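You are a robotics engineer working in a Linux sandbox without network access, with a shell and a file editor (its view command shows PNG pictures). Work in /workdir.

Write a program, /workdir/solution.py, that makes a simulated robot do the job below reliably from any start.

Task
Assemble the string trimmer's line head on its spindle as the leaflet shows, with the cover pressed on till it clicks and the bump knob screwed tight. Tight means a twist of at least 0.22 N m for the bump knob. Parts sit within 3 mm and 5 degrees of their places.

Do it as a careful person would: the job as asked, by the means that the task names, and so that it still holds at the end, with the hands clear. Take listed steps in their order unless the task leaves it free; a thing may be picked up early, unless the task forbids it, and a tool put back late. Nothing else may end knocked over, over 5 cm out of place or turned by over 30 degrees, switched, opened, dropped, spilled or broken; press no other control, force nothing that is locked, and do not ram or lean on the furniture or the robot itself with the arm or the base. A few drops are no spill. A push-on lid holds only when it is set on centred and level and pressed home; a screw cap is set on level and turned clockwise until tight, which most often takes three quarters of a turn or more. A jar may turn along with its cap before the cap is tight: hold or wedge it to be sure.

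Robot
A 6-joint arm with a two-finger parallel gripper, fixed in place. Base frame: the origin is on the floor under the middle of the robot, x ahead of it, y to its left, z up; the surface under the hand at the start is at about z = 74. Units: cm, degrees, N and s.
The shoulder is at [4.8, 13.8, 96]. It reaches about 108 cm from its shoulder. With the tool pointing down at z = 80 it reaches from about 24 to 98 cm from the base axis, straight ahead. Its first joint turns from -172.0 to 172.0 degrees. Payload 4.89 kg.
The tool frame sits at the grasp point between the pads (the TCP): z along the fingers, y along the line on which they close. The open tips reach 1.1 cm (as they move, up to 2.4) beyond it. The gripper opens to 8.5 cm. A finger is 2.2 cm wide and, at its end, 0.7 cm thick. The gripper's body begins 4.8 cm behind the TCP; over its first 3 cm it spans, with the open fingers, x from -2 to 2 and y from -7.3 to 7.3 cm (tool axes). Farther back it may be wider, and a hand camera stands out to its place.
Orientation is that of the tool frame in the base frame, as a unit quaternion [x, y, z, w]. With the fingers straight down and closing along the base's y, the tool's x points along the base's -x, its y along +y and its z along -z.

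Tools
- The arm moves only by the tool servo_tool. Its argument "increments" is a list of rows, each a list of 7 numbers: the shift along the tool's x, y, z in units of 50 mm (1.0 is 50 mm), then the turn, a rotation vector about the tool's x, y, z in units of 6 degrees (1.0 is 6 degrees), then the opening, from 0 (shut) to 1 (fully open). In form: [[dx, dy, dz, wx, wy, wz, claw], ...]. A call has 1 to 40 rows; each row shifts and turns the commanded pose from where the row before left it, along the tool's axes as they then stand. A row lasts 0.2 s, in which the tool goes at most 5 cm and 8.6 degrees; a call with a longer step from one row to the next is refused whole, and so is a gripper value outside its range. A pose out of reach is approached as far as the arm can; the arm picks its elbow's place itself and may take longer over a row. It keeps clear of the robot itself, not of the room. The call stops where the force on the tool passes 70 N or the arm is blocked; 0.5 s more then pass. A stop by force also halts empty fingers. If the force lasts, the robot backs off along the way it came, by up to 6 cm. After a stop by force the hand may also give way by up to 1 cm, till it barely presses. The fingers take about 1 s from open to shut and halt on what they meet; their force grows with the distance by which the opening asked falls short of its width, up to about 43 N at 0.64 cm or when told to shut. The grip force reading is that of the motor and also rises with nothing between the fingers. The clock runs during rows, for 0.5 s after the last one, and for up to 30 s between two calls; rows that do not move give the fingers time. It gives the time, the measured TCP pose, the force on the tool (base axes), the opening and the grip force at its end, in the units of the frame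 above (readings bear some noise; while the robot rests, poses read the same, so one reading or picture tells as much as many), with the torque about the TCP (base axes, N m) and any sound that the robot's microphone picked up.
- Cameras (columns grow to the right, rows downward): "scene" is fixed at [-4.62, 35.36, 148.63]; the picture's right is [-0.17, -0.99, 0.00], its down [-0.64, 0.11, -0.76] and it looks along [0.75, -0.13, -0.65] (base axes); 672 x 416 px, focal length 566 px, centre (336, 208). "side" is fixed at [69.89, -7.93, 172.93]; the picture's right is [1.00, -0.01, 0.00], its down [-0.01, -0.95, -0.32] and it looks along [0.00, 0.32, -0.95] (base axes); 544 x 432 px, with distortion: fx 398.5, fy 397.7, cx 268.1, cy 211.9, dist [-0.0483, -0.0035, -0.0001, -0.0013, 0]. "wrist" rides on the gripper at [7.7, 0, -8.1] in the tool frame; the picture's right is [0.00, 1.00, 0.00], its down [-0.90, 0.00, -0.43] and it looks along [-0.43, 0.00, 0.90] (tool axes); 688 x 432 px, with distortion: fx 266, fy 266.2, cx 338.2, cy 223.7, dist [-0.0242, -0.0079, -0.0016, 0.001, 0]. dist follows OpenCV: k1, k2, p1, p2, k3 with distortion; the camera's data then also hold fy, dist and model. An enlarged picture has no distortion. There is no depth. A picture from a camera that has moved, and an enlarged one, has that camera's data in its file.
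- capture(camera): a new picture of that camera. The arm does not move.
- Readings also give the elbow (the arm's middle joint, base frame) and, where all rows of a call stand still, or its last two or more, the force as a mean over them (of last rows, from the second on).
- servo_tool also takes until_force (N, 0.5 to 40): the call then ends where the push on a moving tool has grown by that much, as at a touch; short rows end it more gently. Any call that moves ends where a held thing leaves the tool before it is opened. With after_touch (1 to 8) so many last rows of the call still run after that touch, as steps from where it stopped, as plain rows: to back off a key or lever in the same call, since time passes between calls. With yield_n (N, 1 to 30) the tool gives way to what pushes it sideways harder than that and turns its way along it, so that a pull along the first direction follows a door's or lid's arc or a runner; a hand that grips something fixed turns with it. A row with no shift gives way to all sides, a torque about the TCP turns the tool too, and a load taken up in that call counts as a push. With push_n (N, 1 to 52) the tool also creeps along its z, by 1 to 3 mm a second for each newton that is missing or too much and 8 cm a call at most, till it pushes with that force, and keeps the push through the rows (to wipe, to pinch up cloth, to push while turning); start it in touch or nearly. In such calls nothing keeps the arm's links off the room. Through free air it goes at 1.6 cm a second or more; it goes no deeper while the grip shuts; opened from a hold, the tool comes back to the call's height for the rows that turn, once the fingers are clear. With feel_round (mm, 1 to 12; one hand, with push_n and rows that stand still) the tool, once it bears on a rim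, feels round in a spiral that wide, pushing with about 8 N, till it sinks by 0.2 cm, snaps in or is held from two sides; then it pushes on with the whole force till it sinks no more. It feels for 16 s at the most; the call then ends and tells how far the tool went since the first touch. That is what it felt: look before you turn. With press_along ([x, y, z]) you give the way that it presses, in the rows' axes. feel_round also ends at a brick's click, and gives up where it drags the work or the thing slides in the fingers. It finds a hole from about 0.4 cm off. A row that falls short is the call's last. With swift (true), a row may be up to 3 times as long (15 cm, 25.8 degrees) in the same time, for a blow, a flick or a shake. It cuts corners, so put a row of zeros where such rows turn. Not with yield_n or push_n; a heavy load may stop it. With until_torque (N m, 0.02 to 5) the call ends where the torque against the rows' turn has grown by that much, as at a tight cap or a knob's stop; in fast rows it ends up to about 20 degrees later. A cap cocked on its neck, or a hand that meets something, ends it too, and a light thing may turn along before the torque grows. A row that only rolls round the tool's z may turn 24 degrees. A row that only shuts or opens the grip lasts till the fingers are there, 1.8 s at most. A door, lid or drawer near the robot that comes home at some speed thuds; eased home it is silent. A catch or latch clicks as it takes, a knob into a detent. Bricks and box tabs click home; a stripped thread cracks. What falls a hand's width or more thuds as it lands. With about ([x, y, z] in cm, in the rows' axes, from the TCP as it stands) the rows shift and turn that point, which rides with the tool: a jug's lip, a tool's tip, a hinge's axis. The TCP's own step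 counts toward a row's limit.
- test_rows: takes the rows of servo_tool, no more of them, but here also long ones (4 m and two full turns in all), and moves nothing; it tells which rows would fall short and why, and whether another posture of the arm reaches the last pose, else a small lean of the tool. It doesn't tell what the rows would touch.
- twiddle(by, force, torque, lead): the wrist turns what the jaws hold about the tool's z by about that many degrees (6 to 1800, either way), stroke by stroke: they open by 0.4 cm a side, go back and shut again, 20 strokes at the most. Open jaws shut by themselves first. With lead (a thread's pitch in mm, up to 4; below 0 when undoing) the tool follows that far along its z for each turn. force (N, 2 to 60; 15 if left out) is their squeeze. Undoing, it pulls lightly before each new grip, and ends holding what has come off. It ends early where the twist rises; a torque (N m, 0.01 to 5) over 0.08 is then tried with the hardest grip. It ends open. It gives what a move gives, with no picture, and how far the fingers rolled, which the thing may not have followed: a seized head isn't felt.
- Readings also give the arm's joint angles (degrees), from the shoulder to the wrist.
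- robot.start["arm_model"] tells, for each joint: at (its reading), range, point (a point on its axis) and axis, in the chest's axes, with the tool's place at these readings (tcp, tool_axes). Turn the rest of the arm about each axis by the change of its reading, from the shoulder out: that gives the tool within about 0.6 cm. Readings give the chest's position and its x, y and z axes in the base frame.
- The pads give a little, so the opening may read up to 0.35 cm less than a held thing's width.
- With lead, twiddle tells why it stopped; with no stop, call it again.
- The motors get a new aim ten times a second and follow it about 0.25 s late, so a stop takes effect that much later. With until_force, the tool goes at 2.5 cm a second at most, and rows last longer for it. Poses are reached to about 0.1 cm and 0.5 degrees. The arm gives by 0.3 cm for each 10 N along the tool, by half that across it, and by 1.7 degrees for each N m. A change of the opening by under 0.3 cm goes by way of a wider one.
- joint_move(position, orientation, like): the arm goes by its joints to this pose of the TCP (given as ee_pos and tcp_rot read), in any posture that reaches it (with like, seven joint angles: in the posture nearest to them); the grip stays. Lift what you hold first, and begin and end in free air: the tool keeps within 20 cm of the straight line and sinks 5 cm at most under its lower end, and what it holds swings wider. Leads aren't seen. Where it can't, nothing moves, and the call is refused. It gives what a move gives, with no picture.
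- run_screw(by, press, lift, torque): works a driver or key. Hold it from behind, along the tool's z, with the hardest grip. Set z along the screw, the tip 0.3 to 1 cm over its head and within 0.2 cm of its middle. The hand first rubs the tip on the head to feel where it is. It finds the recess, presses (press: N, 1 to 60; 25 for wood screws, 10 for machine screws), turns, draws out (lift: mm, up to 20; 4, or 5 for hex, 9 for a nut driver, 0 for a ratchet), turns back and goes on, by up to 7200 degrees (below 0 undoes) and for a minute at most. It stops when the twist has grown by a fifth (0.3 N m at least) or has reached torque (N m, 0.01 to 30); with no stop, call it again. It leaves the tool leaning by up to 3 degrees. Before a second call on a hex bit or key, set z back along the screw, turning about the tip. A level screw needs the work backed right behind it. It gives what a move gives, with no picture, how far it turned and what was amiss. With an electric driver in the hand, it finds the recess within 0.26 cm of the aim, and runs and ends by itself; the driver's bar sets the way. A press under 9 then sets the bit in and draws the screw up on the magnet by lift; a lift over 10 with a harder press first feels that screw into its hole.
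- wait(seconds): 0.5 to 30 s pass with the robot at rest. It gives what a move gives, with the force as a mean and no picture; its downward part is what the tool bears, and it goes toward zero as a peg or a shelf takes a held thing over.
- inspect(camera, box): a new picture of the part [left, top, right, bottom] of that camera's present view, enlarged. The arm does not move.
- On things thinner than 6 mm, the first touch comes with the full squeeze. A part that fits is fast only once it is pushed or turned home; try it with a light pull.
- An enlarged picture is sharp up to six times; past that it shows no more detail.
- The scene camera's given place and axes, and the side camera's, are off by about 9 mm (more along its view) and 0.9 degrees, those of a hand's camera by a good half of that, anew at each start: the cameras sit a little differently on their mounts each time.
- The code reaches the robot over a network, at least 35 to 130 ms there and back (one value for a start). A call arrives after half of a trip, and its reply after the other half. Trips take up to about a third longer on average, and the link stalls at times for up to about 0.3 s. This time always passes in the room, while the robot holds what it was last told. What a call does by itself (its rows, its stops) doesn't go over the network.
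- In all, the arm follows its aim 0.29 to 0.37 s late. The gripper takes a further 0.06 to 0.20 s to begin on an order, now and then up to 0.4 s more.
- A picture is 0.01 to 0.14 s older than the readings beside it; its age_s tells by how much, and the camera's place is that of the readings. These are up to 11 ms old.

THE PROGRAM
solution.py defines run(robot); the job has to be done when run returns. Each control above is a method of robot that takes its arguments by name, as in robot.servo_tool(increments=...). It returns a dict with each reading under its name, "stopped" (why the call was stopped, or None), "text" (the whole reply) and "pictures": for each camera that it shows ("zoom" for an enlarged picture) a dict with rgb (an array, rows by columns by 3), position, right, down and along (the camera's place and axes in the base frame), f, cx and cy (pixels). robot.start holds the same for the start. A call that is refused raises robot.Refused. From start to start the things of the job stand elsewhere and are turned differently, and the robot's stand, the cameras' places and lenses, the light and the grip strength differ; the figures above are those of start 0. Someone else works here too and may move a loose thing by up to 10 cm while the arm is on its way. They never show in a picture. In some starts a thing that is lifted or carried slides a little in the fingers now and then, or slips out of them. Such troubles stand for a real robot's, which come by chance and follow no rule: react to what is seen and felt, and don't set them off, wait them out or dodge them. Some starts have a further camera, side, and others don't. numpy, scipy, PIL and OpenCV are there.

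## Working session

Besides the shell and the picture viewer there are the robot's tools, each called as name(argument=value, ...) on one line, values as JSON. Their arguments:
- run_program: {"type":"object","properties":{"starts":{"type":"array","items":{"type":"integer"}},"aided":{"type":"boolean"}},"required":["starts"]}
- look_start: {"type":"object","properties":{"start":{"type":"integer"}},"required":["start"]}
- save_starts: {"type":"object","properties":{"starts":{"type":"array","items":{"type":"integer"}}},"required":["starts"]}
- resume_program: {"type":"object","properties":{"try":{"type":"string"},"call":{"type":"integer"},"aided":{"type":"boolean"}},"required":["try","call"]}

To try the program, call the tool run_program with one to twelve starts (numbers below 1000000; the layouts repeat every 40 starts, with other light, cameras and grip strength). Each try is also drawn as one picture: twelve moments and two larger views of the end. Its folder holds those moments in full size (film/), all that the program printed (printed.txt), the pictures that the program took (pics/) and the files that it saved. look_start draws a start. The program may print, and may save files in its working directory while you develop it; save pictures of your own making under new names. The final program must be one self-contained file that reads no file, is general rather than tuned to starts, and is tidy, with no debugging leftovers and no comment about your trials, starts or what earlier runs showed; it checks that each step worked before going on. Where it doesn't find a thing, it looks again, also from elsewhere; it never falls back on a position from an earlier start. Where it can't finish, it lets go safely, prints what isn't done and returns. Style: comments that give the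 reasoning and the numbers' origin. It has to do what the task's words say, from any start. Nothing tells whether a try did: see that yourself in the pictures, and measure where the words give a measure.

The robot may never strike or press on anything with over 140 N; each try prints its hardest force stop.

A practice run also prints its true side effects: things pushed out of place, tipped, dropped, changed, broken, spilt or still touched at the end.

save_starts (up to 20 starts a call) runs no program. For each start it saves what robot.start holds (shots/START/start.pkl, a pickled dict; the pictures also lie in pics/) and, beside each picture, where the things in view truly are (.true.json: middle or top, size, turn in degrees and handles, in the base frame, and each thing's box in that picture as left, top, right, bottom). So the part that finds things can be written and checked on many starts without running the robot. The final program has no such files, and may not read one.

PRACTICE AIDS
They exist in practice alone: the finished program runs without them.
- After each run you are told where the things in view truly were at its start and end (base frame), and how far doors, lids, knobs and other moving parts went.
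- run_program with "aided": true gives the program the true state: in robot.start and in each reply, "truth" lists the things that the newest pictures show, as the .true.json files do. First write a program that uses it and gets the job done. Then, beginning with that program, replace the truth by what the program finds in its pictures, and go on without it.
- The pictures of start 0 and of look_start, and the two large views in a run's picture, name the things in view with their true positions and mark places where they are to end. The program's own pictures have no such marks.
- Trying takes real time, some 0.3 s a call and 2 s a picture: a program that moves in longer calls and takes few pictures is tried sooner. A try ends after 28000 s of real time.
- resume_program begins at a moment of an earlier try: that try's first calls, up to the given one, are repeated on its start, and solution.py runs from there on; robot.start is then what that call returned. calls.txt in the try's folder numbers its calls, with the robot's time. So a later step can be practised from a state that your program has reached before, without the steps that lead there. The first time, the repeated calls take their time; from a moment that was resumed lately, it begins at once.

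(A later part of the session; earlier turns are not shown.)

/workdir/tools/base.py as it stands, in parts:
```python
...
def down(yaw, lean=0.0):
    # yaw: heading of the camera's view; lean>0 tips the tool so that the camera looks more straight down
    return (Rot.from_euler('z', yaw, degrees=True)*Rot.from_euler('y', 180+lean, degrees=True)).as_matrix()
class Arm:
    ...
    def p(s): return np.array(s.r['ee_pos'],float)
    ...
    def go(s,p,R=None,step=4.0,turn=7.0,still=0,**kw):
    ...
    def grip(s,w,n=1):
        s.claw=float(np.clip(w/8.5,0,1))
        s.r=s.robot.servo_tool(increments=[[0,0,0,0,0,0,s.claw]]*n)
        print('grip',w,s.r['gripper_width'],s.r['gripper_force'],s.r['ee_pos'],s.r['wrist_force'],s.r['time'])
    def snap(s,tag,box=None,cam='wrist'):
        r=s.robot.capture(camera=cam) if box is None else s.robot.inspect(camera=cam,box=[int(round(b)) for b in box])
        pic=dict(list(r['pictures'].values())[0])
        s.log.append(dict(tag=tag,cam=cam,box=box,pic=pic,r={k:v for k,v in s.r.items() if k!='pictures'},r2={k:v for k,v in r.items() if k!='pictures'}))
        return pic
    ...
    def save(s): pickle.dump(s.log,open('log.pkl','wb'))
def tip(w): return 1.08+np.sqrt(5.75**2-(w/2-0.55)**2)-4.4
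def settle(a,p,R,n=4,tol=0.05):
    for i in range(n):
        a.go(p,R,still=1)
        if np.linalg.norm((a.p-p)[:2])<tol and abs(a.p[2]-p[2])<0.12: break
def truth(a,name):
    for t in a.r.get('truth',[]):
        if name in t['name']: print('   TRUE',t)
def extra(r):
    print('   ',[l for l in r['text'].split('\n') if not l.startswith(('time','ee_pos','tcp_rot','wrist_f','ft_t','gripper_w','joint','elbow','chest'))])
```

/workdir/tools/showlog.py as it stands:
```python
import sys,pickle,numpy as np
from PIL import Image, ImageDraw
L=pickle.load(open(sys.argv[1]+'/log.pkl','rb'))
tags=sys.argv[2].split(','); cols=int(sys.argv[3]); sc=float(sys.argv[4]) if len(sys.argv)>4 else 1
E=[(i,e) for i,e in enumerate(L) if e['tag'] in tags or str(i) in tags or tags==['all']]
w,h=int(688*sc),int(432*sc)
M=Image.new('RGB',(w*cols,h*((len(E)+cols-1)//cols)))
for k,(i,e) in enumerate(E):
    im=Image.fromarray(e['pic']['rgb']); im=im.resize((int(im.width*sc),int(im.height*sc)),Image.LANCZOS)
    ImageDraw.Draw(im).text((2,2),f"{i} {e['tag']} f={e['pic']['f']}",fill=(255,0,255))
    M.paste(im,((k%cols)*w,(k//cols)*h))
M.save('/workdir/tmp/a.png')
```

```bash
cd /workdir && grep -v -E '^(joint|elbow|chest|tcp_rot|time|gripper)' runs/006_start0/printed.txt | cut -c1-170 | head -75; tail -3 runs/006_start0/calls.txt; python3 tools/showlog.py runs/006_start0 held 4 0.7
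```

```text
grip 0 0.01 31.4 [50.49, 17.17, 111.07] [0.0, -0.1, -0.4] 1.9
go [52. 38. 78.] err [-0.39  0.06 -0.16] [-0.04  0.11 -0.08] t 4.6 F [-0.8, 0.3, -0.7] T [0.01, 0.0, -0.01] w 0.01 None
go [52.  38.  75.5] err [ 0.2  -0.06  0.89] [-0.    0.   -0.08] t 7.4 F [0.0, -0.1, 1.2] T [0.01, -0.01, 0.02] w 0.01 stopped in row 11: the force on the tool changed by 
    ['gripper_force: 30.7', "stopped in row 11: the force on the tool changed by as much as was asked; the commanded pose now lies on the row's line, as far along as the 
ee_pos: [52.22, 38.06, 76.39]
wrist_force: [0.4, 1.1, 0.5]
mean force: [-0.17, 0.16, 0.46]
ft_torque: [-0.04, -0.03, 0.02]
go [52. 38. 86.] err [ 0.11 -0.15 -0.02] [-0.04  0.11  0.18] t 9.7 F [0.3, -0.7, 0.7] T [0.0, 0.04, 0.02] w 0.01 None
go [49.88 53.29 86.  ] err [-0.07  0.12 -0.01] [-0.42  0.19  0.01] t 13.1 F [0.1, 0.2, 0.2] T [-0.02, -0.06, 0.02] w 4.47 None
go [49.88 53.29 81.5 ] err [-0.06  0.01 -0.11] [ 0.37 -0.29  0.01] t 14.4 F [0.0, 0.4, 0.6] T [0.0, 0.0, 0.03] w 4.47 None
go [49.88 53.29 81.5 ] err [0.06 0.03 0.11] [-0.09 -0.21  0.12] t 15.4 F [-0.4, 0.1, 0.3] T [-0.01, 0.0, -0.01] w 4.47 None
go [49.88 53.29 81.5 ] err [ 0.07 -0.08  0.03] [-0.01  0.26  0.01] t 16.5 F [-0.5, 0.8, 0.2] T [0.01, -0.01, 0.01] w 4.47 None
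go [49.88 53.29 81.5 ] err [-0.12  0.04 -0.08] [-0.01  0.26  0.01] t 17.6 F [0.6, -0.8, 0.1] T [-0.02, 0.04, -0.02] w 4.47 None
go [49.88 53.29 78.  ] err [ 0.02 -0.06 -0.1 ] [-0.09 -0.21  0.01] t 18.6 F [0.6, -0.2, 1.0] T [0.01, 0.03, -0.02] w 4.47 None
go [49.88 53.29 78.  ] err [0.04 0.04 0.  ] [-0.09 -0.21  0.01] t 19.7 F [0.1, -0.2, 0.2] T [0.0, -0.02, 0.03] w 4.47 None
go [49.88 53.29 78.  ] err [-0.04  0.06  0.  ] [-0.01  0.26  0.01] t 20.7 F [0.3, 0.9, -0.7] T [-0.01, -0.01, 0.02] w 4.47 None
go [49.88 53.29 78.  ] err [0.05 0.04 0.09] [-0.01  0.26  0.01] t 21.8 F [-0.4, 0.2, -0.1] T [-0.01, -0.01, -0.02] w 4.47 None
grip 0 2.38 42.5 [49.9, 53.32, 78.1] [-0.6, -1.0, 0.5] 23.3
    ['mean force: [-0.07, -0.08, 0.3]', 'gripper_force: 42.5']
   TRUE {'name': 'line head housing', 'centre': [49.9, 53.3, 76.1], 'size': [10.8, 10.8, 4.2], 'yaw': -137.0, 'tilt': 0, 'foot_top_z': [74.0, 78.3]}
go [49.88 53.29 91.  ] err [-0.04 -0.08 -0.06] [ 0.06 -0.15  0.1 ] t 24.9 F [1.0, -0.2, -0.9] T [0.02, 0.0, -0.01] w 2.38 None
   TRUE {'name': 'line head housing', 'centre': [49.9, 53.2, 89.0], 'size': [10.8, 10.8, 4.2], 'yaw': -137.0, 'tilt': 0, 'foot_top_z': [86.8, 91.1]}
go [68.59 27.54 91.  ] err [-0.09 -0.17 -0.04] [-0.3   0.12 -0.52] t 28.4 F [0.0, 0.3, -0.1] T [0.03, 0.01, -0.02] w 2.38 None
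go [68.59 27.54 89.3 ] err [-0.08  0.17  0.05] [ 0.26 -0.02  0.46] t 29.5 F [0.9, 0.4, -0.8] T [0.02, -0.01, 0.01] w 2.38 None
go [68.59 27.54 89.3 ] err [ 0.1  -0.07  0.01] [-0.26  0.02 -0.16] t 30.6 F [-0.6, -0.2, -1.2] T [-0.01, 0.02, 0.0] w 2.38 None
go [68.59 27.54 89.3 ] err [-0.01 -0.04  0.01] [ 0.26 -0.02 -0.16] t 31.6 F [0.4, 0.6, -0.9] T [-0.02, 0.01, -0.04] w 2.38 None
   TRUE {'name': 'line head housing', 'centre': [68.6, 27.5, 87.3], 'size': [10.8, 10.8, 4.2], 'yaw': -45.0, 'tilt': 0, 'foot_top_z': [85.2, 89.5]}
go [68.59 27.54 87.8 ] err [ 0.01 -0.06  0.03] [ 0.26 -0.02 -0.16] t 33.9 F [-0.3, -0.4, -0.5] T [0.01, 0.03, 0.0] w 2.38 None
    ['gripper_force: 42.7']
go [68.59 27.54 84.  ] err [-0.04  0.04 -0.05] [-0.26  0.02  0.31] t 36.2 F [1.2, -0.3, -1.4] T [0.02, -0.05, -0.02] w 2.38 None
    ['gripper_force: 42.4']
go [68.59 27.54 82.2 ] err [-0.01  0.04  0.86] [-0.15  0.06 -0.05] t 38.9 F [0.0, 0.0, 0.3] T [0.02, 0.0, 0.03] w 2.38 stopped in row 11: the force on the tool changed by
    ['gripper_force: 42.8', "stopped in row 11: the force on the tool changed by as much as was asked; the commanded pose now lies on the row's line, as far along as the 
   TRUE {'name': 'line head housing', 'centre': [68.6, 27.6, 81.1], 'size': [10.8, 10.8, 4.2], 'yaw': -45.0, 'tilt': 0, 'foot_top_z': [79.0, 83.2]}
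ee_pos: [68.56, 27.58, 83.06]
wrist_force: [-3.6, -1.4, 17.8]
mean force: [-3.59, -1.33, 16.24]
ft_torque: [0.03, 0.08, 0.01]
   TRUE {'name': 'line head housing', 'centre': [68.5, 27.6, 81.1], 'size': [10.8, 10.8, 4.2], 'yaw': -45.0, 'tilt': 0, 'foot_top_z': [79.0, 83.2]}
grip 4.5 4.55 0.0 [68.56, 27.58, 83.06] [0.1, 0.3, -0.5] 42.8
go [68.59 27.54 92.  ] err [-0.15 -0.07 -0.76] [ 0.04 -0.11  0.  ] t 44.1 F [0.0, -0.4, -0.2] T [0.04, -0.03, -0.01] w 4.55 None
   TRUE {'name': 'line head housing', 'centre': [68.5, 27.6, 81.1], 'size': [10.8, 10.8, 4.2], 'yaw': -45.0, 'tilt': 0, 'foot_top_z': [79.0, 83.2]}
go [43.29 29.79 90.  ] err [ 0.02  0.01 -0.3 ] [ 0.24 -0.08  0.13] t 46.2 F [-0.8, 0.5, 0.7] T [-0.01, -0.01, 0.0] w 2.5 None
go [43.29 29.79 79.5 ] err [0.02 0.03 0.23] [-0.24  0.08  0.24] t 47.7 F [0.0, 0.4, 0.3] T [-0.01, -0.04, -0.02] w 2.5 None
go [43.29 29.79 79.5 ] err [-0.01  0.02 -0.09] [-0.24  0.08 -0.33] t 48.7 F [-0.2, 0.0, -0.4] T [-0.02, -0.02, -0.04] w 2.5 None
go [43.29 29.79 77.53] err [ 0.    0.03 -0.01] [ 0.36 -0.07 -0.33] t 49.8 F [-0.9, -0.5, -0.1] T [-0.02, 0.04, 0.01] w 2.5 None
grip 0 0.8 43.2 [43.29, 29.82, 77.52] [-0.2, -1.3, 0.4] 51.3
    ['mean force: [-0.04, -0.11, -0.04]', 'gripper_force: 43.2']
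   TRUE {'name': 'line eyelet', 'centre': [43.3, 29.8, 75.0], 'size': [0.8, 2.2, 2.0], 'yaw': -73.0, 'tilt': 0, 'foot_top_z': [74.0, 76.0]}
   TRUE {'name': 'line eyelet', 'centre': [56.4, 48.3, 75.0], 'size': [0.8, 2.2, 2.0], 'yaw': -54.0, 'tilt': 0, 'foot_top_z': [74.0, 76.0]}
go [43.29 29.79 90.  ] err [ 0.05 -0.09  0.08] [-0.11 -0.02 -0.  ] t 52.8 F [0.1, -0.2, 0.2] T [-0.02, 0.0, 0.02] w 0.8 None
go [65.07 31.09 90.  ] err [-0.23  0.12  0.04] [ 0.13 -0.32 -0.16] t 54.7 F [-0.9, -0.1, -0.2] T [0.0, -0.02, -0.01] w 0.8 None
go [65.07 31.09 86.08] err [ 0.17 -0.02  0.02] [-0.04  0.11 -0.2 ] t 55.7 F [0.7, 0.5, -0.3] T [-0.01, -0.03, -0.01] w 0.8 None
go [65.07 31.09 86.08] err [ 0.05 -0.    0.03] [-0.04  0.11 -0.2 ] t 56.8 F [-0.4, 0.1, -0.8] T [0.0, -0.02, -0.02] w 0.8 None
   TRUE {'name': 'line eyelet', 'centre': [65.1, 31.1, 83.6], 'size': [0.8, 2.2, 2.0], 'yaw': -45.0, 'tilt': 0, 'foot_top_z': [82.6, 84.6]}
   TRUE {'name': 'line eyelet', 'centre': [56.4, 48.3, 75.0], 'size': [0.8, 2.2, 2.0], 'yaw': -54.0, 'tilt': 0, 'foot_top_z': [74.0, 76.0]}
go [65.07 31.09 84.68] err [ 0.09 -0.11  1.04] [-0.04  0.11 -0.16] t 58.8 F [-0.8, -0.2, 0.6] T [-0.02, 0.0, 0.01] w 0.8 stopped in row 7: the force on the tool changed b
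    ['gripper_force: 42.6', "stopped in row 7: the force on the tool changed by as much as was asked; the commanded pose now lies on the row's line, as far along as the t
   TRUE {'name': 'line eyelet', 'centre': [65.2, 31.0, 83.2], 'size': [0.8, 2.2, 2.0], 'yaw': -45.0, 'tilt': 0, 'foot_top_z': [82.2, 84.2]}
   TRUE {'name': 'line eyelet', 'centre': [56.4, 48.3, 75.0], 'size': [0.8, 2.2, 2.0], 'yaw': -54.0, 'tilt': 0, 'foot_top_z': [74.0, 76.0]}
ee_pos: [65.04, 31.23, 84.61]
wrist_force: [-0.6, 0.2, 1.1]
mean force: [-0.61, -0.18, 6.02]
ft_torque: [-0.02, 0.02, 0.01]
the tool went since the first touch: [-0.12, 0.21, -1.08]
stopped in row 6: it sank and bears again, or is held from two sides; the commanded pose is now the measured one
   TRUE {'name': 'line eyelet', 'centre': [65.0, 31.2, 82.1], 'size': [0.8, 2.2, 2.0], 'yaw': -45.0, 'tilt': 0, 'foot_top_z': [81.1, 83.1]}
   TRUE {'name': 'line eyelet', 'centre': [56.4, 48.3, 75.0], 'size': [0.8, 2.2, 2.0], 'yaw': -54.0, 'tilt': 0, 'foot_top_z': [74.0, 76.0]}
grip 1.8 1.76 0.0 [65.04, 31.23, 84.61] [0.2, 0.5, 0.2] 64.2
   TRUE {'name': 'line eyelet', 'centre': [65.0, 31.2, 81.2], 'size': [0.8, 2.2, 2.0], 'yaw': -45.0, 'tilt': 0, 'foot_top_z': [80.2, 82.2]}
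   TRUE {'name': 'line eyelet', 'centre': [56.4, 48.3, 75.0], 'size': [0.8, 2.2, 2.0], 'yaw': -54.0, 'tilt': 0, 'foot_top_z': [74.0, 76.0]}
go [65.07 31.09 87.18] err [-0.07  0.11 -0.03] [0. 0. 0.] t 65.1 F [-0.3, 0.1, 0.7] T [0.02, 0.01, -0.02] w 1.76 None
grip 0 0.0 34.6 [65.01, 31.21, 87.15] [-0.3, -0.4, -0.9] 66.3
   TRUE {'name': 'line eyelet', 'centre': [65.0, 31.2, 81.2], 'size': [0.8, 2.2, 2.0], 'yaw': -45.0, 'tilt': 0, 'foot_top_z': [80.2, 82.2]}
72 100.3 s servo_tool
73 101.3 s servo_tool
74 101.4 s inspect
```

View /workdir/tmp/a.png

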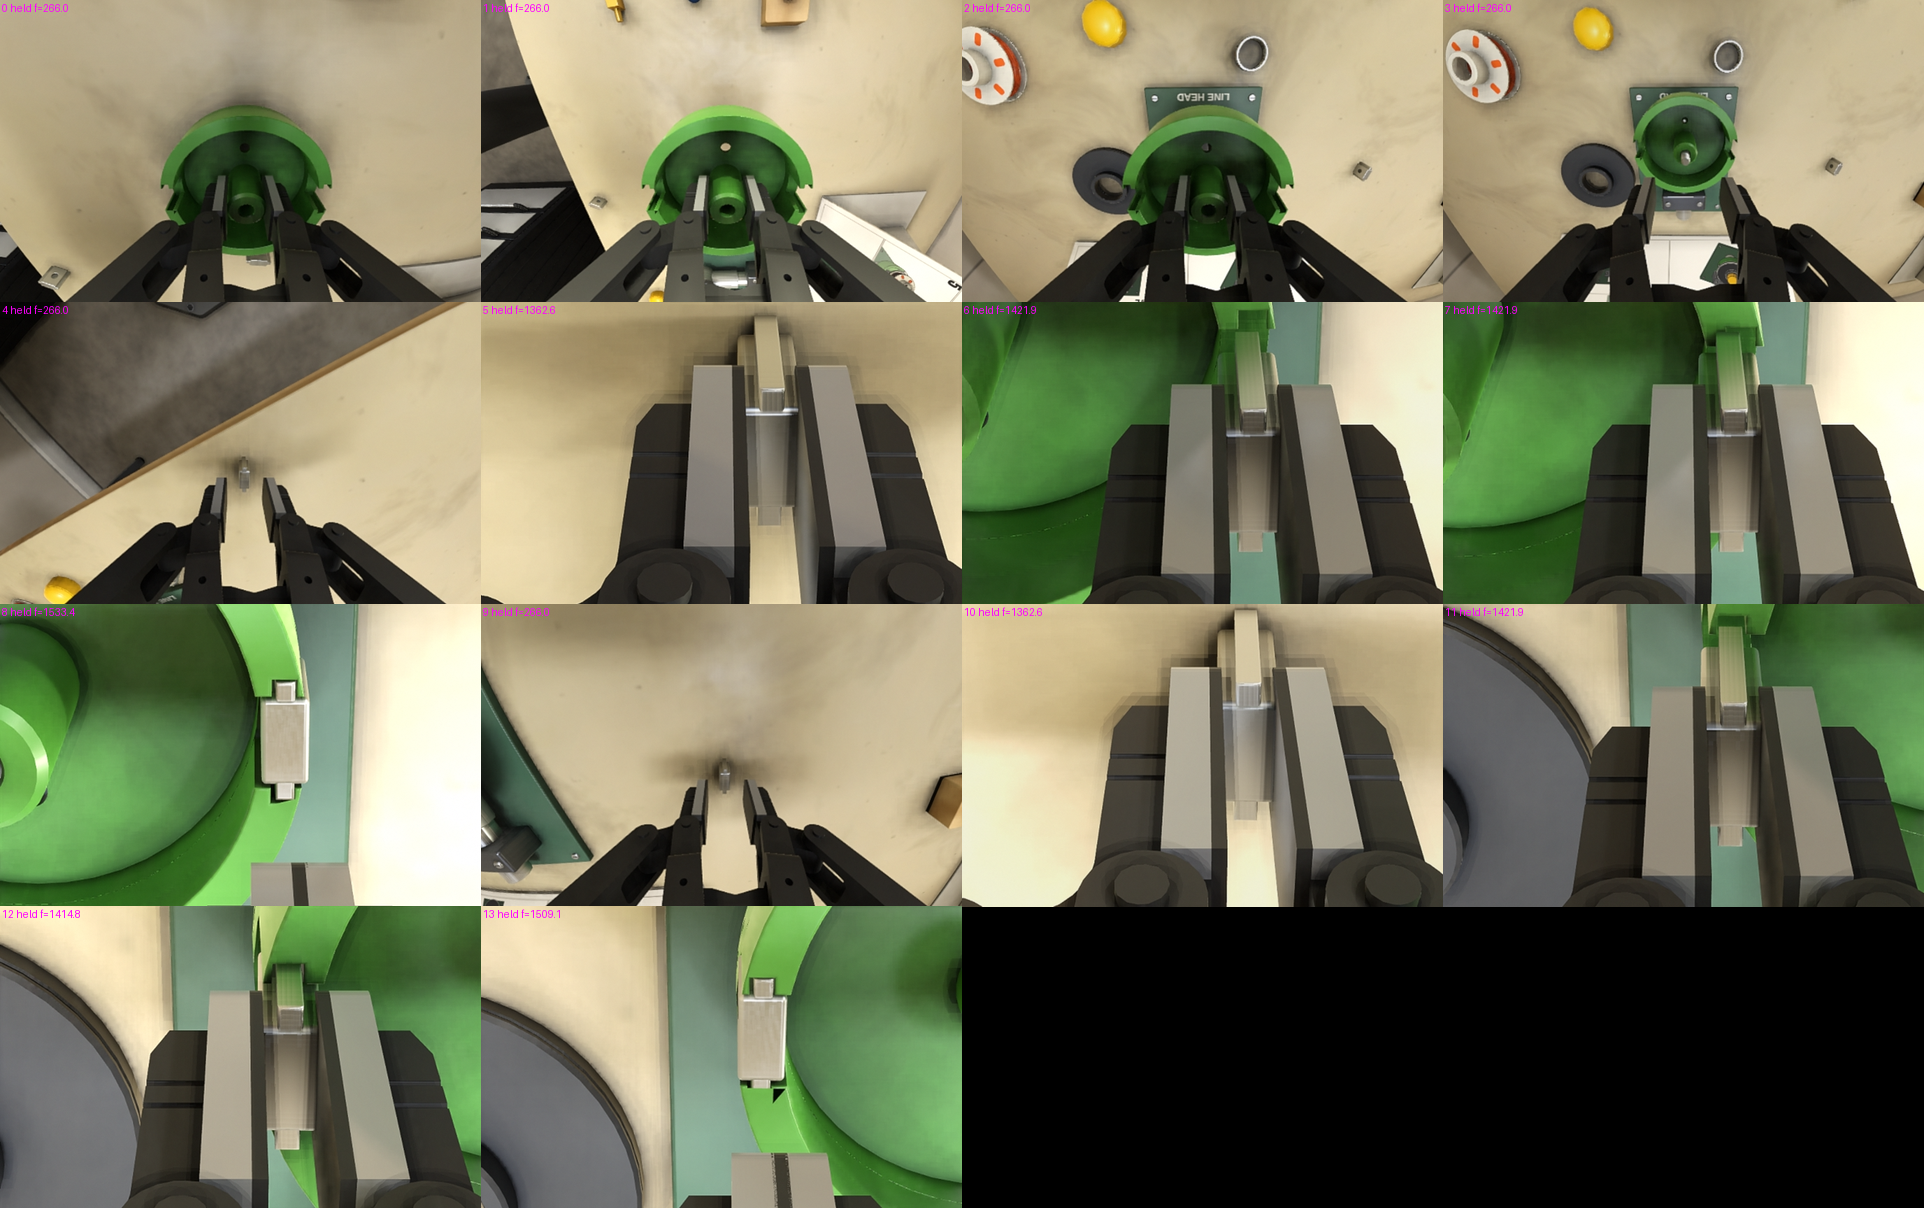

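```bash
cd /workdir && cat tools/base.py > solution.py; cat >> solution.py <<'EOF'
def run(robot):
    a=Arm(robot)
    S=np.array([68.58,27.56]); FY=44.72
    def take(name,P,w,ztip,yaw):
        a.claw=(w+2)/8.5
        a.go([*a.p[:2],92]); a.go([*P,92],down(yaw)); a.go([*P,74+ztip+tip(w)+3],down(yaw)); settle(a,np.r_[P,74+ztip+tip(w)],down(yaw),2)
        a.grip(0); a.snap('held'); truth(a,name); a.go([*P,92]); a.go([*S,92],down(FY))
    take('spring',[58.61,24.96],3.5,0.3,0)
    settle(a,np.r_[S,86.2],down(FY),2); a.snap('held')
    a.go([*S,81.5],down(FY),step=0.3,until_force=5); extra(a.r); truth(a,'spring'); a.snap('held')
    a.grip(4.6); a.go([*S,92]); a.snap('held'); truth(a,'spring')
    take('line spool',[80.53,3.72],3.8,2.5,20)
    settle(a,np.r_[S,88.4],down(FY),2); a.snap('held')
    a.go([*S,83.5],down(FY),step=0.3,until_force=5); extra(a.r); truth(a,'line spool'); a.snap('held')
    a.r=robot.servo_tool(increments=[[0]*7]*6,push_n=12); print(a.r['ee_pos'],a.r['wrist_force']); extra(a.r); truth(a,'line spool'); truth(a,'spring')
    a.grip(5.5); a.go([*S,92]); a.snap('held'); truth(a,'line spool')
    take('cover',[83.99,23.69],5.0,1.15,45)
    settle(a,np.r_[S,88.4],down(FY),2); a.snap('held')
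    a.go([*S,83.5],down(FY),step=0.3,until_force=5); extra(a.r); truth(a,'cover'); a.snap('held')
    for f in (10,20,30,40):
        a.r=robot.servo_tool(increments=[[0]*7]*8,push_n=f); print(a.r['ee_pos'],a.r['wrist_force']); extra(a.r); truth(a,'cover')
        if 'click' in a.r['text']: break
    a.grip(7); a.go([*S,92]); a.snap('held'); truth(a,'cover');truth(a,'line spool')
    take('knob',[67.5,11.89],4.1,0.3,45)
    settle(a,np.r_[S,88],down(FY),3); a.snap('held')
    a.go([*S,85],down(FY),step=0.15,until_force=5); extra(a.r); truth(a,'knob'); a.snap('held')
    a.r=robot.servo_tool(increments=[[0]*7]*6,push_n=8); print(a.r['ee_pos'],a.r['wrist_force']); extra(a.r); truth(a,'knob')
    a.save()
EOF
```

```text
(no output)
```

resume_program(try="006_start0", call=74, aided=true)

```text
start 0: the program ran to its end; ended at 193 s after 71 calls; force stops 0; side effects: lh knob is still touched; picture: runs/007_start0/film.png
truly, at the start (base frame, cm): line head housing middle [49.9, 53.3, 76.1], turned -137.0 degrees; line eyelet middle [43.3, 29.8, 75.0], turned -74.0 degrees; line eyelet middle [56.4, 48.3, 75.0], turned -54.0 degrees; feed spring middle [58.6, 25.0, 74.7], turned 82.0 degrees; wound line spool middle [80.5, 3.8, 76.0], turned -39.0 degrees; spool cover middle [84.0, 23.7, 75.0], turned -58.0 degrees; bump knob middle [67.5, 11.9, 75.1], turned -142.0 degrees
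truly, at the end (base frame, cm): line head housing middle [68.6, 27.6, 81.1], turned -45.0 degrees; line eyelet middle [65.2, 31.2, 81.2], turned -45.0 degrees; line eyelet middle [72.1, 24.0, 81.2], turned -45.0 degrees; feed spring middle [68.6, 27.5, 80.1], turned 126.0 degrees; wound line spool middle [68.7, 27.5, 81.8], turned -15.0 degrees; spool cover middle [68.6, 27.6, 82.6], turned -59.0 degrees; bump knob middle [68.6, 27.6, 85.7], turned -143.0 degrees; leaflet middle [92.3, 47.5, 87.3], turned -46.0 degrees
 0.4] T [-0.01, -0.02, 0.03] w 7.04 None
   TRUE {'name': 'spool cover', 'centre': [68.6, 27.6, 82.6], 'size': [11.7, 11.7, 2.0], 'yaw': -59.0, 'tilt': 0, 'foot_top_z': [81.6, 83.6]}
   TRUE {'name': 'wound line spool', 'centre': [68.7, 27.5, 81.8], 'size': [8.4, 8.4, 4.0], 'yaw': -15.0, 'tilt': 0, 'foot_top_z': [79.8, 83.8]}
go [68.57 27.55 92.  ] err [ 0.03  0.11 -0.01] [ 0.06  0.15 -0.  ] t 176.1 F [-0.3, -0.6, -0.4] T [0.01, 0.01, 0.01] w 6.14 None
go [67.5  11.89 92.  ] err [ 0.2  -0.23  0.21] [0.32 0.13 0.28] t 177.5 F [-0.7, -1.0, 0.4] T [0.02, -0.01, 0.01] w 6.14 None
go [67.5  11.89 79.53] err [-0.12  0.03 -0.25] [-0.    0.   -0.23] t 179.0 F [-0.2, 0.4, -0.7] T [0.03, 0.01, 0.03] w 6.14 None
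go [67.5  11.89 76.53] err [ 0.02  0.02 -0.  ] [ 0.04 -0.11 -0.23] t 180.0 F [-0.6, 0.3, -0.4] T [0.01, 0.01, -0.01] w 6.14 None
grip 0 4.15 41.2 [67.51, 11.91, 76.53] [-1.2, 0.2, 0.1] 182.1
   TRUE {'name': 'bump knob', 'centre': [67.5, 11.9, 75.2], 'size': [4.2, 4.2, 2.3], 'yaw': -142.0, 'tilt': 0, 'foot_top_z': [74.0, 76.3]}
go [67.5  11.89 92.  ] err [ 0.    0.14 -0.05] [0. 0. 0.] t 183.6 F [0.2, -0.6, -1.1] T [-0.01, 0.0, 0.0] w 4.15 None
go [68.58 27.56 92.  ] err [ 0.21 -0.06  0.03] [-0.11 -0.04 -0.05] t 185.2 F [1.3, 0.6, -0.5] T [-0.04, -0.01, 0.03] w 4.15 None
go [68.58 27.56 88.  ] err [-0.17 -0.02  0.05] [-0.11 -0.04 -0.05] t 186.5 F [0.0, 1.5, -1.2] T [0.02, 0.0, 0.04] w 4.15 None
go [68.58 27.56 88.  ] err [ 0.04  0.06 -0.03] [-0.11 -0.04 -0.05] t 187.6 F [0.9, 0.1, 0.5] T [-0.02, 0.0, -0.02] w 4.15 None
go [68.58 27.56 88.  ] err [-0.08 -0.01 -0.06] [-0.11 -0.04 -0.05] t 188.6 F [-0.7, 0.3, 0.9] T [-0.04, 0.04, -0.02] w 4.15 None
go [68.58 27.56 85.  ] err [-0.06 -0.05  2.09] [ 0.15 -0.06 -0.05] t 190.9 F [0.8, 1.0, -0.4] T [0.01, 0.02, -0.01] w 4.15 stopped in row 8: the force on the tool changed by as much as was asked; the commanded pose now lies on the row's line, as far along as the tool got
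    ['gripper_force: 41.0', "stopped in row 8: the force on the tool changed by as much as was asked; the commanded pose now lies on the row's line, as far along as the tool got"]
   TRUE {'name': 'bump knob', 'centre': [68.6, 27.6, 85.7], 'size': [4.2, 4.2, 2.3], 'yaw': -143.0, 'tilt': 0, 'foot_top_z': [84.5, 86.8]}
[68.52, 27.51, 87.09] [0.9, 1.7, 7.5]
    ['mean force: [1.65, 2.24, 6.93]', 'gripper_force: 41.7']
   TRUE {'name': 'bump knob', 'centre': [68.6, 27.6, 85.7], 'size': [4.2, 4.2, 2.3], 'yaw': -143.0, 'tilt': 0, 'foot_top_z': [84.5, 86.8]}
```

```bash
cd /workdir && grep -v -E '^go.*None$' runs/007_start0/printed.txt | cut -c1-200 | head -45; tail -2 runs/007_start0/calls.txt; python3 tools/showlog.py runs/007_start0 held 4 0.7
cat tools/base.py > solution.py; cat >> solution.py <<'EOF'
def run(robot):
    a=Arm(robot)
    for i in range(7):
        a.r=robot.servo_tool(increments=[[0,0,0,0,0,1,0]]*4,push_n=8,until_torque=0.3); print(a.r['ee_pos'],a.r['wrist_force'],a.r['ft_torque'],a.r['joint angles'][6]); extra(a.r); truth(a,'knob')
    for i in range(6):
        a.r=robot.twiddle(by=240,force=30,torque=0.35,lead=1.25); print(a.r['time'],a.r['ee_pos'],a.r['wrist_force'],a.r['ft_torque'],a.r['gripper_width'],a.r['joint angles'][6]); extra(a.r); truth(a,'knob')
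    print(a.r.keys())
    a.save()
EOF
```

```text
grip 0 3.43 42.7 [58.62, 24.95, 76.58] [-0.1, 0.0, 1.0] 110.1
   TRUE {'name': 'feed spring', 'centre': [58.6, 25.0, 74.7], 'size': [3.5, 3.5, 1.4], 'yaw': 81.0, 'tilt': 0, 'foot_top_z': [74.0, 75.4]}
go [68.58 27.56 81.5 ] err [-0.06  0.02  0.49] [-0.19  0.17 -0.05] t 120.1 F [0.0, -0.6, 0.4] T [0.01, -0.02, 0.01] w 3.43 stopped in row 17: the force on the tool changed by as much as was asked; the
    ['gripper_force: 42.7', "stopped in row 17: the force on the tool changed by as much as was asked; the commanded pose now lies on the row's line, as far along as the tool got"]
   TRUE {'name': 'feed spring', 'centre': [68.5, 27.5, 80.1], 'size': [3.5, 3.5, 1.4], 'yaw': 126.0, 'tilt': 0, 'foot_top_z': [79.4, 80.8]}
grip 4.6 4.6 0.1 [68.52, 27.58, 81.99] [0.0, -0.5, -0.9] 121.5
   TRUE {'name': 'feed spring', 'centre': [68.5, 27.6, 80.1], 'size': [3.5, 3.5, 1.4], 'yaw': 126.0, 'tilt': 0, 'foot_top_z': [79.4, 80.8]}
grip 0 3.79 43.1 [80.48, 3.8, 78.81] [1.1, 0.2, 2.1] 131.2
   TRUE {'name': 'wound line spool', 'centre': [80.5, 3.8, 76.0], 'size': [8.4, 8.4, 4.0], 'yaw': -39.0, 'tilt': 0, 'foot_top_z': [74.0, 78.0]}
go [68.58 27.56 83.5 ] err [0.05 0.11 1.11] [-0.26  0.02 -0.05] t 140.6 F [-0.8, -0.3, 0.5] T [0.01, 0.0, 0.03] w 3.79 stopped in row 15: the force on the tool changed by as much as was asked; the com
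    ['gripper_force: 43.1', "stopped in row 15: the force on the tool changed by as much as was asked; the commanded pose now lies on the row's line, as far along as the tool got"]
   TRUE {'name': 'wound line spool', 'centre': [68.7, 27.7, 81.8], 'size': [8.4, 8.4, 4.0], 'yaw': -15.0, 'tilt': 0, 'foot_top_z': [79.8, 83.8]}
[68.62, 27.68, 84.61] [-3.1, -3.4, 10.3]
    ['mean force: [-2.09, -3.05, 10.12]', 'gripper_force: 42.4']
   TRUE {'name': 'wound line spool', 'centre': [68.7, 27.7, 81.8], 'size': [8.4, 8.4, 4.0], 'yaw': -15.0, 'tilt': 0, 'foot_top_z': [79.8, 83.8]}
   TRUE {'name': 'feed spring', 'centre': [68.6, 27.6, 80.1], 'size': [3.5, 3.5, 1.4], 'yaw': 127.0, 'tilt': 0, 'foot_top_z': [79.4, 80.8]}
grip 5.5 5.48 0.1 [68.62, 27.68, 84.61] [-0.5, 0.2, 0.4] 144.2
   TRUE {'name': 'wound line spool', 'centre': [68.7, 27.7, 81.8], 'size': [8.4, 8.4, 4.0], 'yaw': -15.0, 'tilt': 0, 'foot_top_z': [79.8, 83.8]}
grip 0 5.05 41.5 [83.9, 23.69, 77.32] [-0.5, 0.7, 0.5] 153.7
   TRUE {'name': 'spool cover', 'centre': [83.9, 23.7, 75.0], 'size': [11.7, 11.7, 2.0], 'yaw': -58.0, 'tilt': 0, 'foot_top_z': [74.0, 76.0]}
go [68.58 27.56 83.5 ] err [-0.01 -0.03  1.44] [0.23 0.34 0.1 ] t 162.3 F [0.5, 0.1, -0.2] T [0.03, -0.02, 0.01] w 5.06 stopped in row 15: the force on the tool changed by as much as was asked; the co
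    ['gripper_force: 41.4', 'heard: snap', "stopped in row 15: the force on the tool changed by as much as was asked; the commanded pose now lies on the row's line, as far along as the tool got"]
   TRUE {'name': 'spool cover', 'centre': [68.6, 27.6, 82.6], 'size': [11.7, 11.7, 2.0], 'yaw': -58.0, 'tilt': 0, 'foot_top_z': [81.6, 83.6]}
[68.58, 27.52, 84.93] [-2.1, -0.7, 8.2]
    ['mean force: [-2.22, -0.67, 8.86]', 'gripper_force: 41.6']
   TRUE {'name': 'spool cover', 'centre': [68.6, 27.6, 82.6], 'size': [11.7, 11.7, 2.0], 'yaw': -58.0, 'tilt': 0, 'foot_top_z': [81.6, 83.6]}
[68.58, 27.52, 84.92] [-5.1, -1.7, 19.4]
    ['mean force: [-4.77, -1.13, 18.38]', 'gripper_force: 42.2']
   TRUE {'name': 'spool cover', 'centre': [68.6, 27.6, 82.6], 'size': [11.7, 11.7, 2.0], 'yaw': -58.0, 'tilt': 0, 'foot_top_z': [81.6, 83.6]}
[68.61, 27.56, 84.68] [-4.2, 0.5, 30.8]
    ['mean force: [-4.37, 0.39, 27.03]', 'gripper_force: 42.2']
   TRUE {'name': 'spool cover', 'centre': [68.6, 27.6, 82.6], 'size': [11.7, 11.7, 2.0], 'yaw': -59.0, 'tilt': 0, 'foot_top_z': [81.6, 83.6]}
[68.61, 27.56, 84.67] [-6.2, 0.2, 39.4]
    ['mean force: [-5.84, -0.19, 38.53]', 'gripper_force: 41.6']
   TRUE {'name': 'spool cover', 'centre': [68.6, 27.6, 82.6], 'size': [11.7, 11.7, 2.0], 'yaw': -59.0, 'tilt': 0, 'foot_top_z': [81.6, 83.6]}
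grip 7 7.04 0.1 [68.63, 27.56, 84.67] [-0.1, 0.2, 0.0] 173.5
   TRUE {'name': 'spool cover', 'centre': [68.6, 27.6, 82.6], 'size': [11.7, 11.7, 2.0], 'yaw': -59.0, 'tilt': 0, 'foot_top_z': [81.6, 83.6]}
   TRUE {'name': 'wound line spool', 'centre': [68.7, 27.5, 81.8], 'size': [8.4, 8.4, 4.0], 'yaw': -15.0, 'tilt': 0, 'foot_top_z': [79.8, 83.8]}
grip 0 4.15 41.2 [67.51, 11.91, 76.53] [-1.2, 0.2, 0.1] 182.1
   TRUE {'name': 'bump knob', 'centre': [67.5, 11.9, 75.2], 'size': [4.2, 4.2, 2.3], 'yaw': -142.0, 'tilt': 0, 'foot_top_z': [74.0, 76.3]}
go [68.58 27.56 85.  ] err [-0.06 -0.05  2.09] [ 0.15 -0.06 -0.05] t 190.9 F [0.8, 1.0, -0.4] T [0.01, 0.02, -0.01] w 4.15 stopped in row 8: the force on the tool changed by as much as was asked; the 
    ['gripper_force: 41.0', "stopped in row 8: the force on the tool changed by as much as was asked; the commanded pose now lies on the row's line, as far along as the tool got"]
   TRUE {'name': 'bump knob', 'centre': [68.6, 27.6, 85.7], 'size': [4.2, 4.2, 2.3], 'yaw': -143.0, 'tilt': 0, 'foot_top_z': [84.5, 86.8]}
[68.52, 27.51, 87.09] [0.9, 1.7, 7.5]
    ['mean force: [1.65, 2.24, 6.93]', 'gripper_force: 41.7']
144 190.9 s capture
145 192.8 s servo_tool
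```

View /workdir/tmp/a.png

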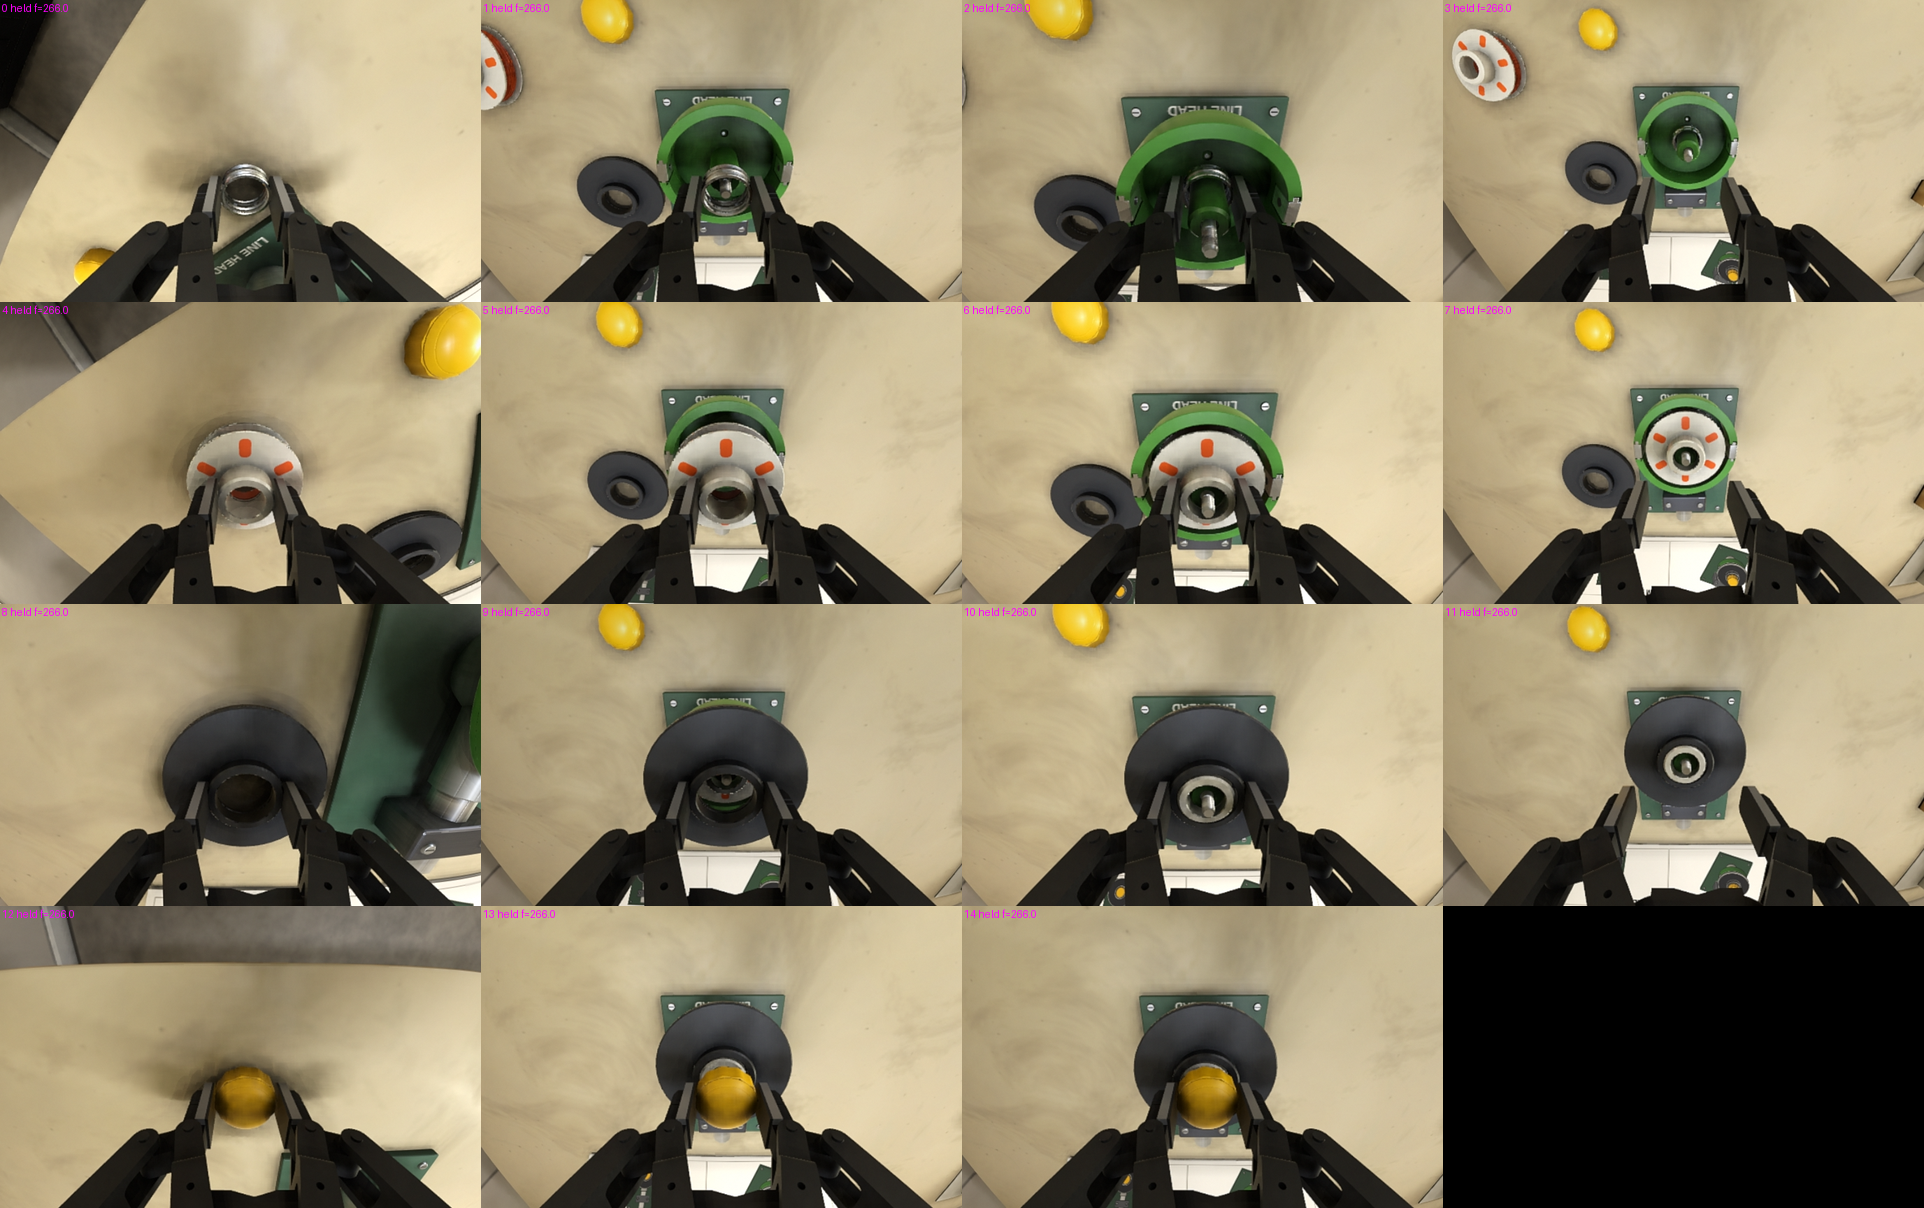

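resume_program(try="007_start0", call=145, aided=true)

```text
start 0: the program ran to its end; ended at 341 s after 13 calls; force stops 0; side effects: none; picture: runs/008_start0/film.png
truly, at the start (base frame, cm): line head housing middle [49.9, 53.3, 76.1], turned -137.0 degrees; line eyelet middle [43.3, 29.8, 75.0], turned -74.0 degrees; line eyelet middle [56.4, 48.3, 75.0], turned -54.0 degrees; feed spring middle [58.6, 25.0, 74.7], turned 82.0 degrees; wound line spool middle [80.5, 3.8, 76.0], turned -39.0 degrees; spool cover middle [84.0, 23.7, 75.0], turned -58.0 degrees; bump knob middle [67.5, 11.9, 75.1], turned -142.0 degrees
truly, at the end (base frame, cm): line head housing middle [68.6, 27.6, 81.1], turned -45.0 degrees; line eyelet middle [65.2, 31.2, 81.2], turned -45.0 degrees; line eyelet middle [72.1, 24.0, 81.2], turned -45.0 degrees; wound line spool middle [68.7, 27.5, 81.8], turned -15.0 degrees; spool cover middle [68.6, 27.6, 82.6], turned -59.0 degrees; bump knob middle [68.6, 27.6, 85.1], turned 46.0 degrees; leaflet middle [92.3, 47.5, 87.3], turned -46.0 degrees
2']
   TRUE {'name': 'bump knob', 'centre': [68.6, 27.6, 85.6], 'size': [4.2, 4.2, 2.3], 'yaw': 72.0, 'tilt': 0, 'foot_top_z': [84.5, 86.8]}
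[68.61, 27.61, 87.05] [5.7, 5.3, 6.1] [-0.06, -0.16, 0.04] 135.3
    ['gripper_force: 41.0']
   TRUE {'name': 'bump knob', 'centre': [68.6, 27.6, 85.6], 'size': [4.2, 4.2, 2.3], 'yaw': 48.0, 'tilt': 0, 'foot_top_z': [84.5, 86.8]}
232.9 [68.6, 27.57, 87.02] [-0.3, 0.0, -0.6] [-0.01, -0.01, 0.02] 6.11 15.4
    ['mean force: [-0.09, 0.08, -0.09]', 'gripper_force: 0.0', 'fingers rolled: 240.0', 'strokes: 3']
   TRUE {'name': 'bump knob', 'centre': [68.6, 27.6, 85.6], 'size': [4.2, 4.2, 2.3], 'yaw': 168.0, 'tilt': 0, 'foot_top_z': [84.4, 86.7]}
252.8 [68.6, 27.58, 86.97] [0.6, 0.6, -0.3] [0.03, 0.01, 0.01] 6.11 75.5
    ['mean force: [0.0, -0.15, -0.12]', 'gripper_force: 0.0', 'fingers rolled: 240.0', 'strokes: 3']
   TRUE {'name': 'bump knob', 'centre': [68.6, 27.6, 85.5], 'size': [4.2, 4.2, 2.3], 'yaw': -72.0, 'tilt': 0, 'foot_top_z': [84.3, 86.6]}
271.9 [68.6, 27.6, 86.94] [-0.4, 0.7, 0.6] [0.04, -0.02, -0.01] 6.11 135.2
    ['mean force: [-0.26, 0.09, -0.12]', 'gripper_force: 0.0', 'fingers rolled: 240.0', 'strokes: 2']
   TRUE {'name': 'bump knob', 'centre': [68.6, 27.6, 85.4], 'size': [4.2, 4.2, 2.3], 'yaw': 48.0, 'tilt': 0, 'foot_top_z': [84.2, 86.5]}
301.1 [68.59, 27.59, 86.87] [-0.3, -0.4, 0.6] [0.03, -0.02, 0.03] 6.11 15.3
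    ['mean force: [-0.07, 0.23, 0.03]', 'gripper_force: 0.1', 'fingers rolled: 240.0', 'strokes: 3']
   TRUE {'name': 'bump knob', 'centre': [68.6, 27.6, 85.3], 'size': [4.2, 4.2, 2.3], 'yaw': 168.0, 'tilt': 0, 'foot_top_z': [84.2, 86.5]}
321.5 [68.59, 27.59, 86.82] [-0.4, 0.6, 0.1] [-0.02, 0.03, 0.02] 6.11 75.4
    ['mean force: [-0.18, 0.03, -0.03]', 'gripper_force: 0.0', 'fingers rolled: 240.0', 'strokes: 3']
   TRUE {'name': 'bump knob', 'centre': [68.6, 27.6, 85.2], 'size': [4.2, 4.2, 2.3], 'yaw': -73.0, 'tilt': 0, 'foot_top_z': [84.1, 86.4]}
340.7 [68.57, 27.58, 86.8] [0.9, -0.7, -0.3] [-0.02, 0.01, 0.0] 6.11 135.7
    ['mean force: [-0.19, 0.15, -0.07]', 'gripper_force: 0.1', 'fingers rolled: 240.0', 'strokes: 2']
   TRUE {'name': 'bump knob', 'centre': [68.6, 27.6, 85.1], 'size': [4.2, 4.2, 2.3], 'yaw': 46.0, 'tilt': 0, 'foot_top_z': [84.0, 86.3]}
dict_keys(['stopped', 'text', 'time', 'ee_pos', 'tcp_rot', 'wrist_force', 'mean force', 'ft_torque', 'gripper_width', 'gripper_force', 'joint angles', 'elbow', 'chest position', 'chest axes', 'fingers rolled', 'strokes', 'truth', 'pictures'])
```

```bash
cd /workdir && cut -c1-420 runs/008_start0/printed.txt | sed "s/'size': \[[^]]*\], //"
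```

```text
[68.52, 27.55, 87.08] [1.4, 1.8, 6.9] [-0.14, -0.12, 0.02] -8.7
    ['gripper_force: 41.1']
   TRUE {'name': 'bump knob', 'centre': [68.6, 27.6, 85.7], 'yaw': -167.0, 'tilt': 0, 'foot_top_z': [84.5, 86.8]}
[68.52, 27.58, 87.09] [1.1, 2.3, 7.7] [-0.1, -0.1, 0.06] 15.6
    ['gripper_force: 41.1']
   TRUE {'name': 'bump knob', 'centre': [68.6, 27.6, 85.7], 'yaw': 169.0, 'tilt': 0, 'foot_top_z': [84.5, 86.8]}
[68.52, 27.61, 87.08] [2.4, 3.0, 8.6] [-0.1, 0.08, 0.06] 39.5
    ['gripper_force: 40.8']
   TRUE {'name': 'bump knob', 'centre': [68.6, 27.6, 85.7], 'yaw': 145.0, 'tilt': 0, 'foot_top_z': [84.5, 86.8]}
[68.54, 27.62, 87.07] [4.1, 4.3, 8.2] [-0.01, -0.07, 0.06] 63.4
    ['gripper_force: 41.4']
   TRUE {'name': 'bump knob', 'centre': [68.6, 27.6, 85.7], 'yaw': 121.0, 'tilt': 0, 'foot_top_z': [84.5, 86.8]}
[68.56, 27.63, 87.06] [4.3, 5.3, 7.4] [0.14, 0.05, 0.04] 87.3
    ['gripper_force: 41.0']
   TRUE {'name': 'bump knob', 'centre': [68.6, 27.6, 85.6], 'yaw': 97.0, 'tilt': 0, 'foot_top_z': [84.5, 86.8]}
[68.6, 27.62, 87.05] [4.7, 4.3, 8.8] [0.04, -0.17, 0.03] 111.6
    ['gripper_force: 40.2']
   TRUE {'name': 'bump knob', 'centre': [68.6, 27.6, 85.6], 'yaw': 72.0, 'tilt': 0, 'foot_top_z': [84.5, 86.8]}
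[68.61, 27.61, 87.05] [5.7, 5.3, 6.1] [-0.06, -0.16, 0.04] 135.3
    ['gripper_force: 41.0']
   TRUE {'name': 'bump knob', 'centre': [68.6, 27.6, 85.6], 'yaw': 48.0, 'tilt': 0, 'foot_top_z': [84.5, 86.8]}
232.9 [68.6, 27.57, 87.02] [-0.3, 0.0, -0.6] [-0.01, -0.01, 0.02] 6.11 15.4
    ['mean force: [-0.09, 0.08, -0.09]', 'gripper_force: 0.0', 'fingers rolled: 240.0', 'strokes: 3']
   TRUE {'name': 'bump knob', 'centre': [68.6, 27.6, 85.6], 'yaw': 168.0, 'tilt': 0, 'foot_top_z': [84.4, 86.7]}
252.8 [68.6, 27.58, 86.97] [0.6, 0.6, -0.3] [0.03, 0.01, 0.01] 6.11 75.5
    ['mean force: [0.0, -0.15, -0.12]', 'gripper_force: 0.0', 'fingers rolled: 240.0', 'strokes: 3']
   TRUE {'name': 'bump knob', 'centre': [68.6, 27.6, 85.5], 'yaw': -72.0, 'tilt': 0, 'foot_top_z': [84.3, 86.6]}
271.9 [68.6, 27.6, 86.94] [-0.4, 0.7, 0.6] [0.04, -0.02, -0.01] 6.11 135.2
    ['mean force: [-0.26, 0.09, -0.12]', 'gripper_force: 0.0', 'fingers rolled: 240.0', 'strokes: 2']
   TRUE {'name': 'bump knob', 'centre': [68.6, 27.6, 85.4], 'yaw': 48.0, 'tilt': 0, 'foot_top_z': [84.2, 86.5]}
301.1 [68.59, 27.59, 86.87] [-0.3, -0.4, 0.6] [0.03, -0.02, 0.03] 6.11 15.3
    ['mean force: [-0.07, 0.23, 0.03]', 'gripper_force: 0.1', 'fingers rolled: 240.0', 'strokes: 3']
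   TRUE {'name': 'bump knob', 'centre': [68.6, 27.6, 85.3], 'yaw': 168.0, 'tilt': 0, 'foot_top_z': [84.2, 86.5]}
321.5 [68.59, 27.59, 86.82] [-0.4, 0.6, 0.1] [-0.02, 0.03, 0.02] 6.11 75.4
    ['mean force: [-0.18, 0.03, -0.03]', 'gripper_force: 0.0', 'fingers rolled: 240.0', 'strokes: 3']
   TRUE {'name': 'bump knob', 'centre': [68.6, 27.6, 85.2], 'yaw': -73.0, 'tilt': 0, 'foot_top_z': [84.1, 86.4]}
340.7 [68.57, 27.58, 86.8] [0.9, -0.7, -0.3] [-0.02, 0.01, 0.0] 6.11 135.7
    ['mean force: [-0.19, 0.15, -0.07]', 'gripper_force: 0.1', 'fingers rolled: 240.0', 'strokes: 2']
   TRUE {'name': 'bump knob', 'centre': [68.6, 27.6, 85.1], 'yaw': 46.0, 'tilt': 0, 'foot_top_z': [84.0, 86.3]}
dict_keys(['stopped', 'text', 'time', 'ee_pos', 'tcp_rot', 'wrist_force', 'mean force', 'ft_torque', 'gripper_width', 'gripper_force', 'joint angles', 'elbow', 'chest position', 'chest axes', 'fingers rolled', 'strokes', 'truth', 'pictures'])
```

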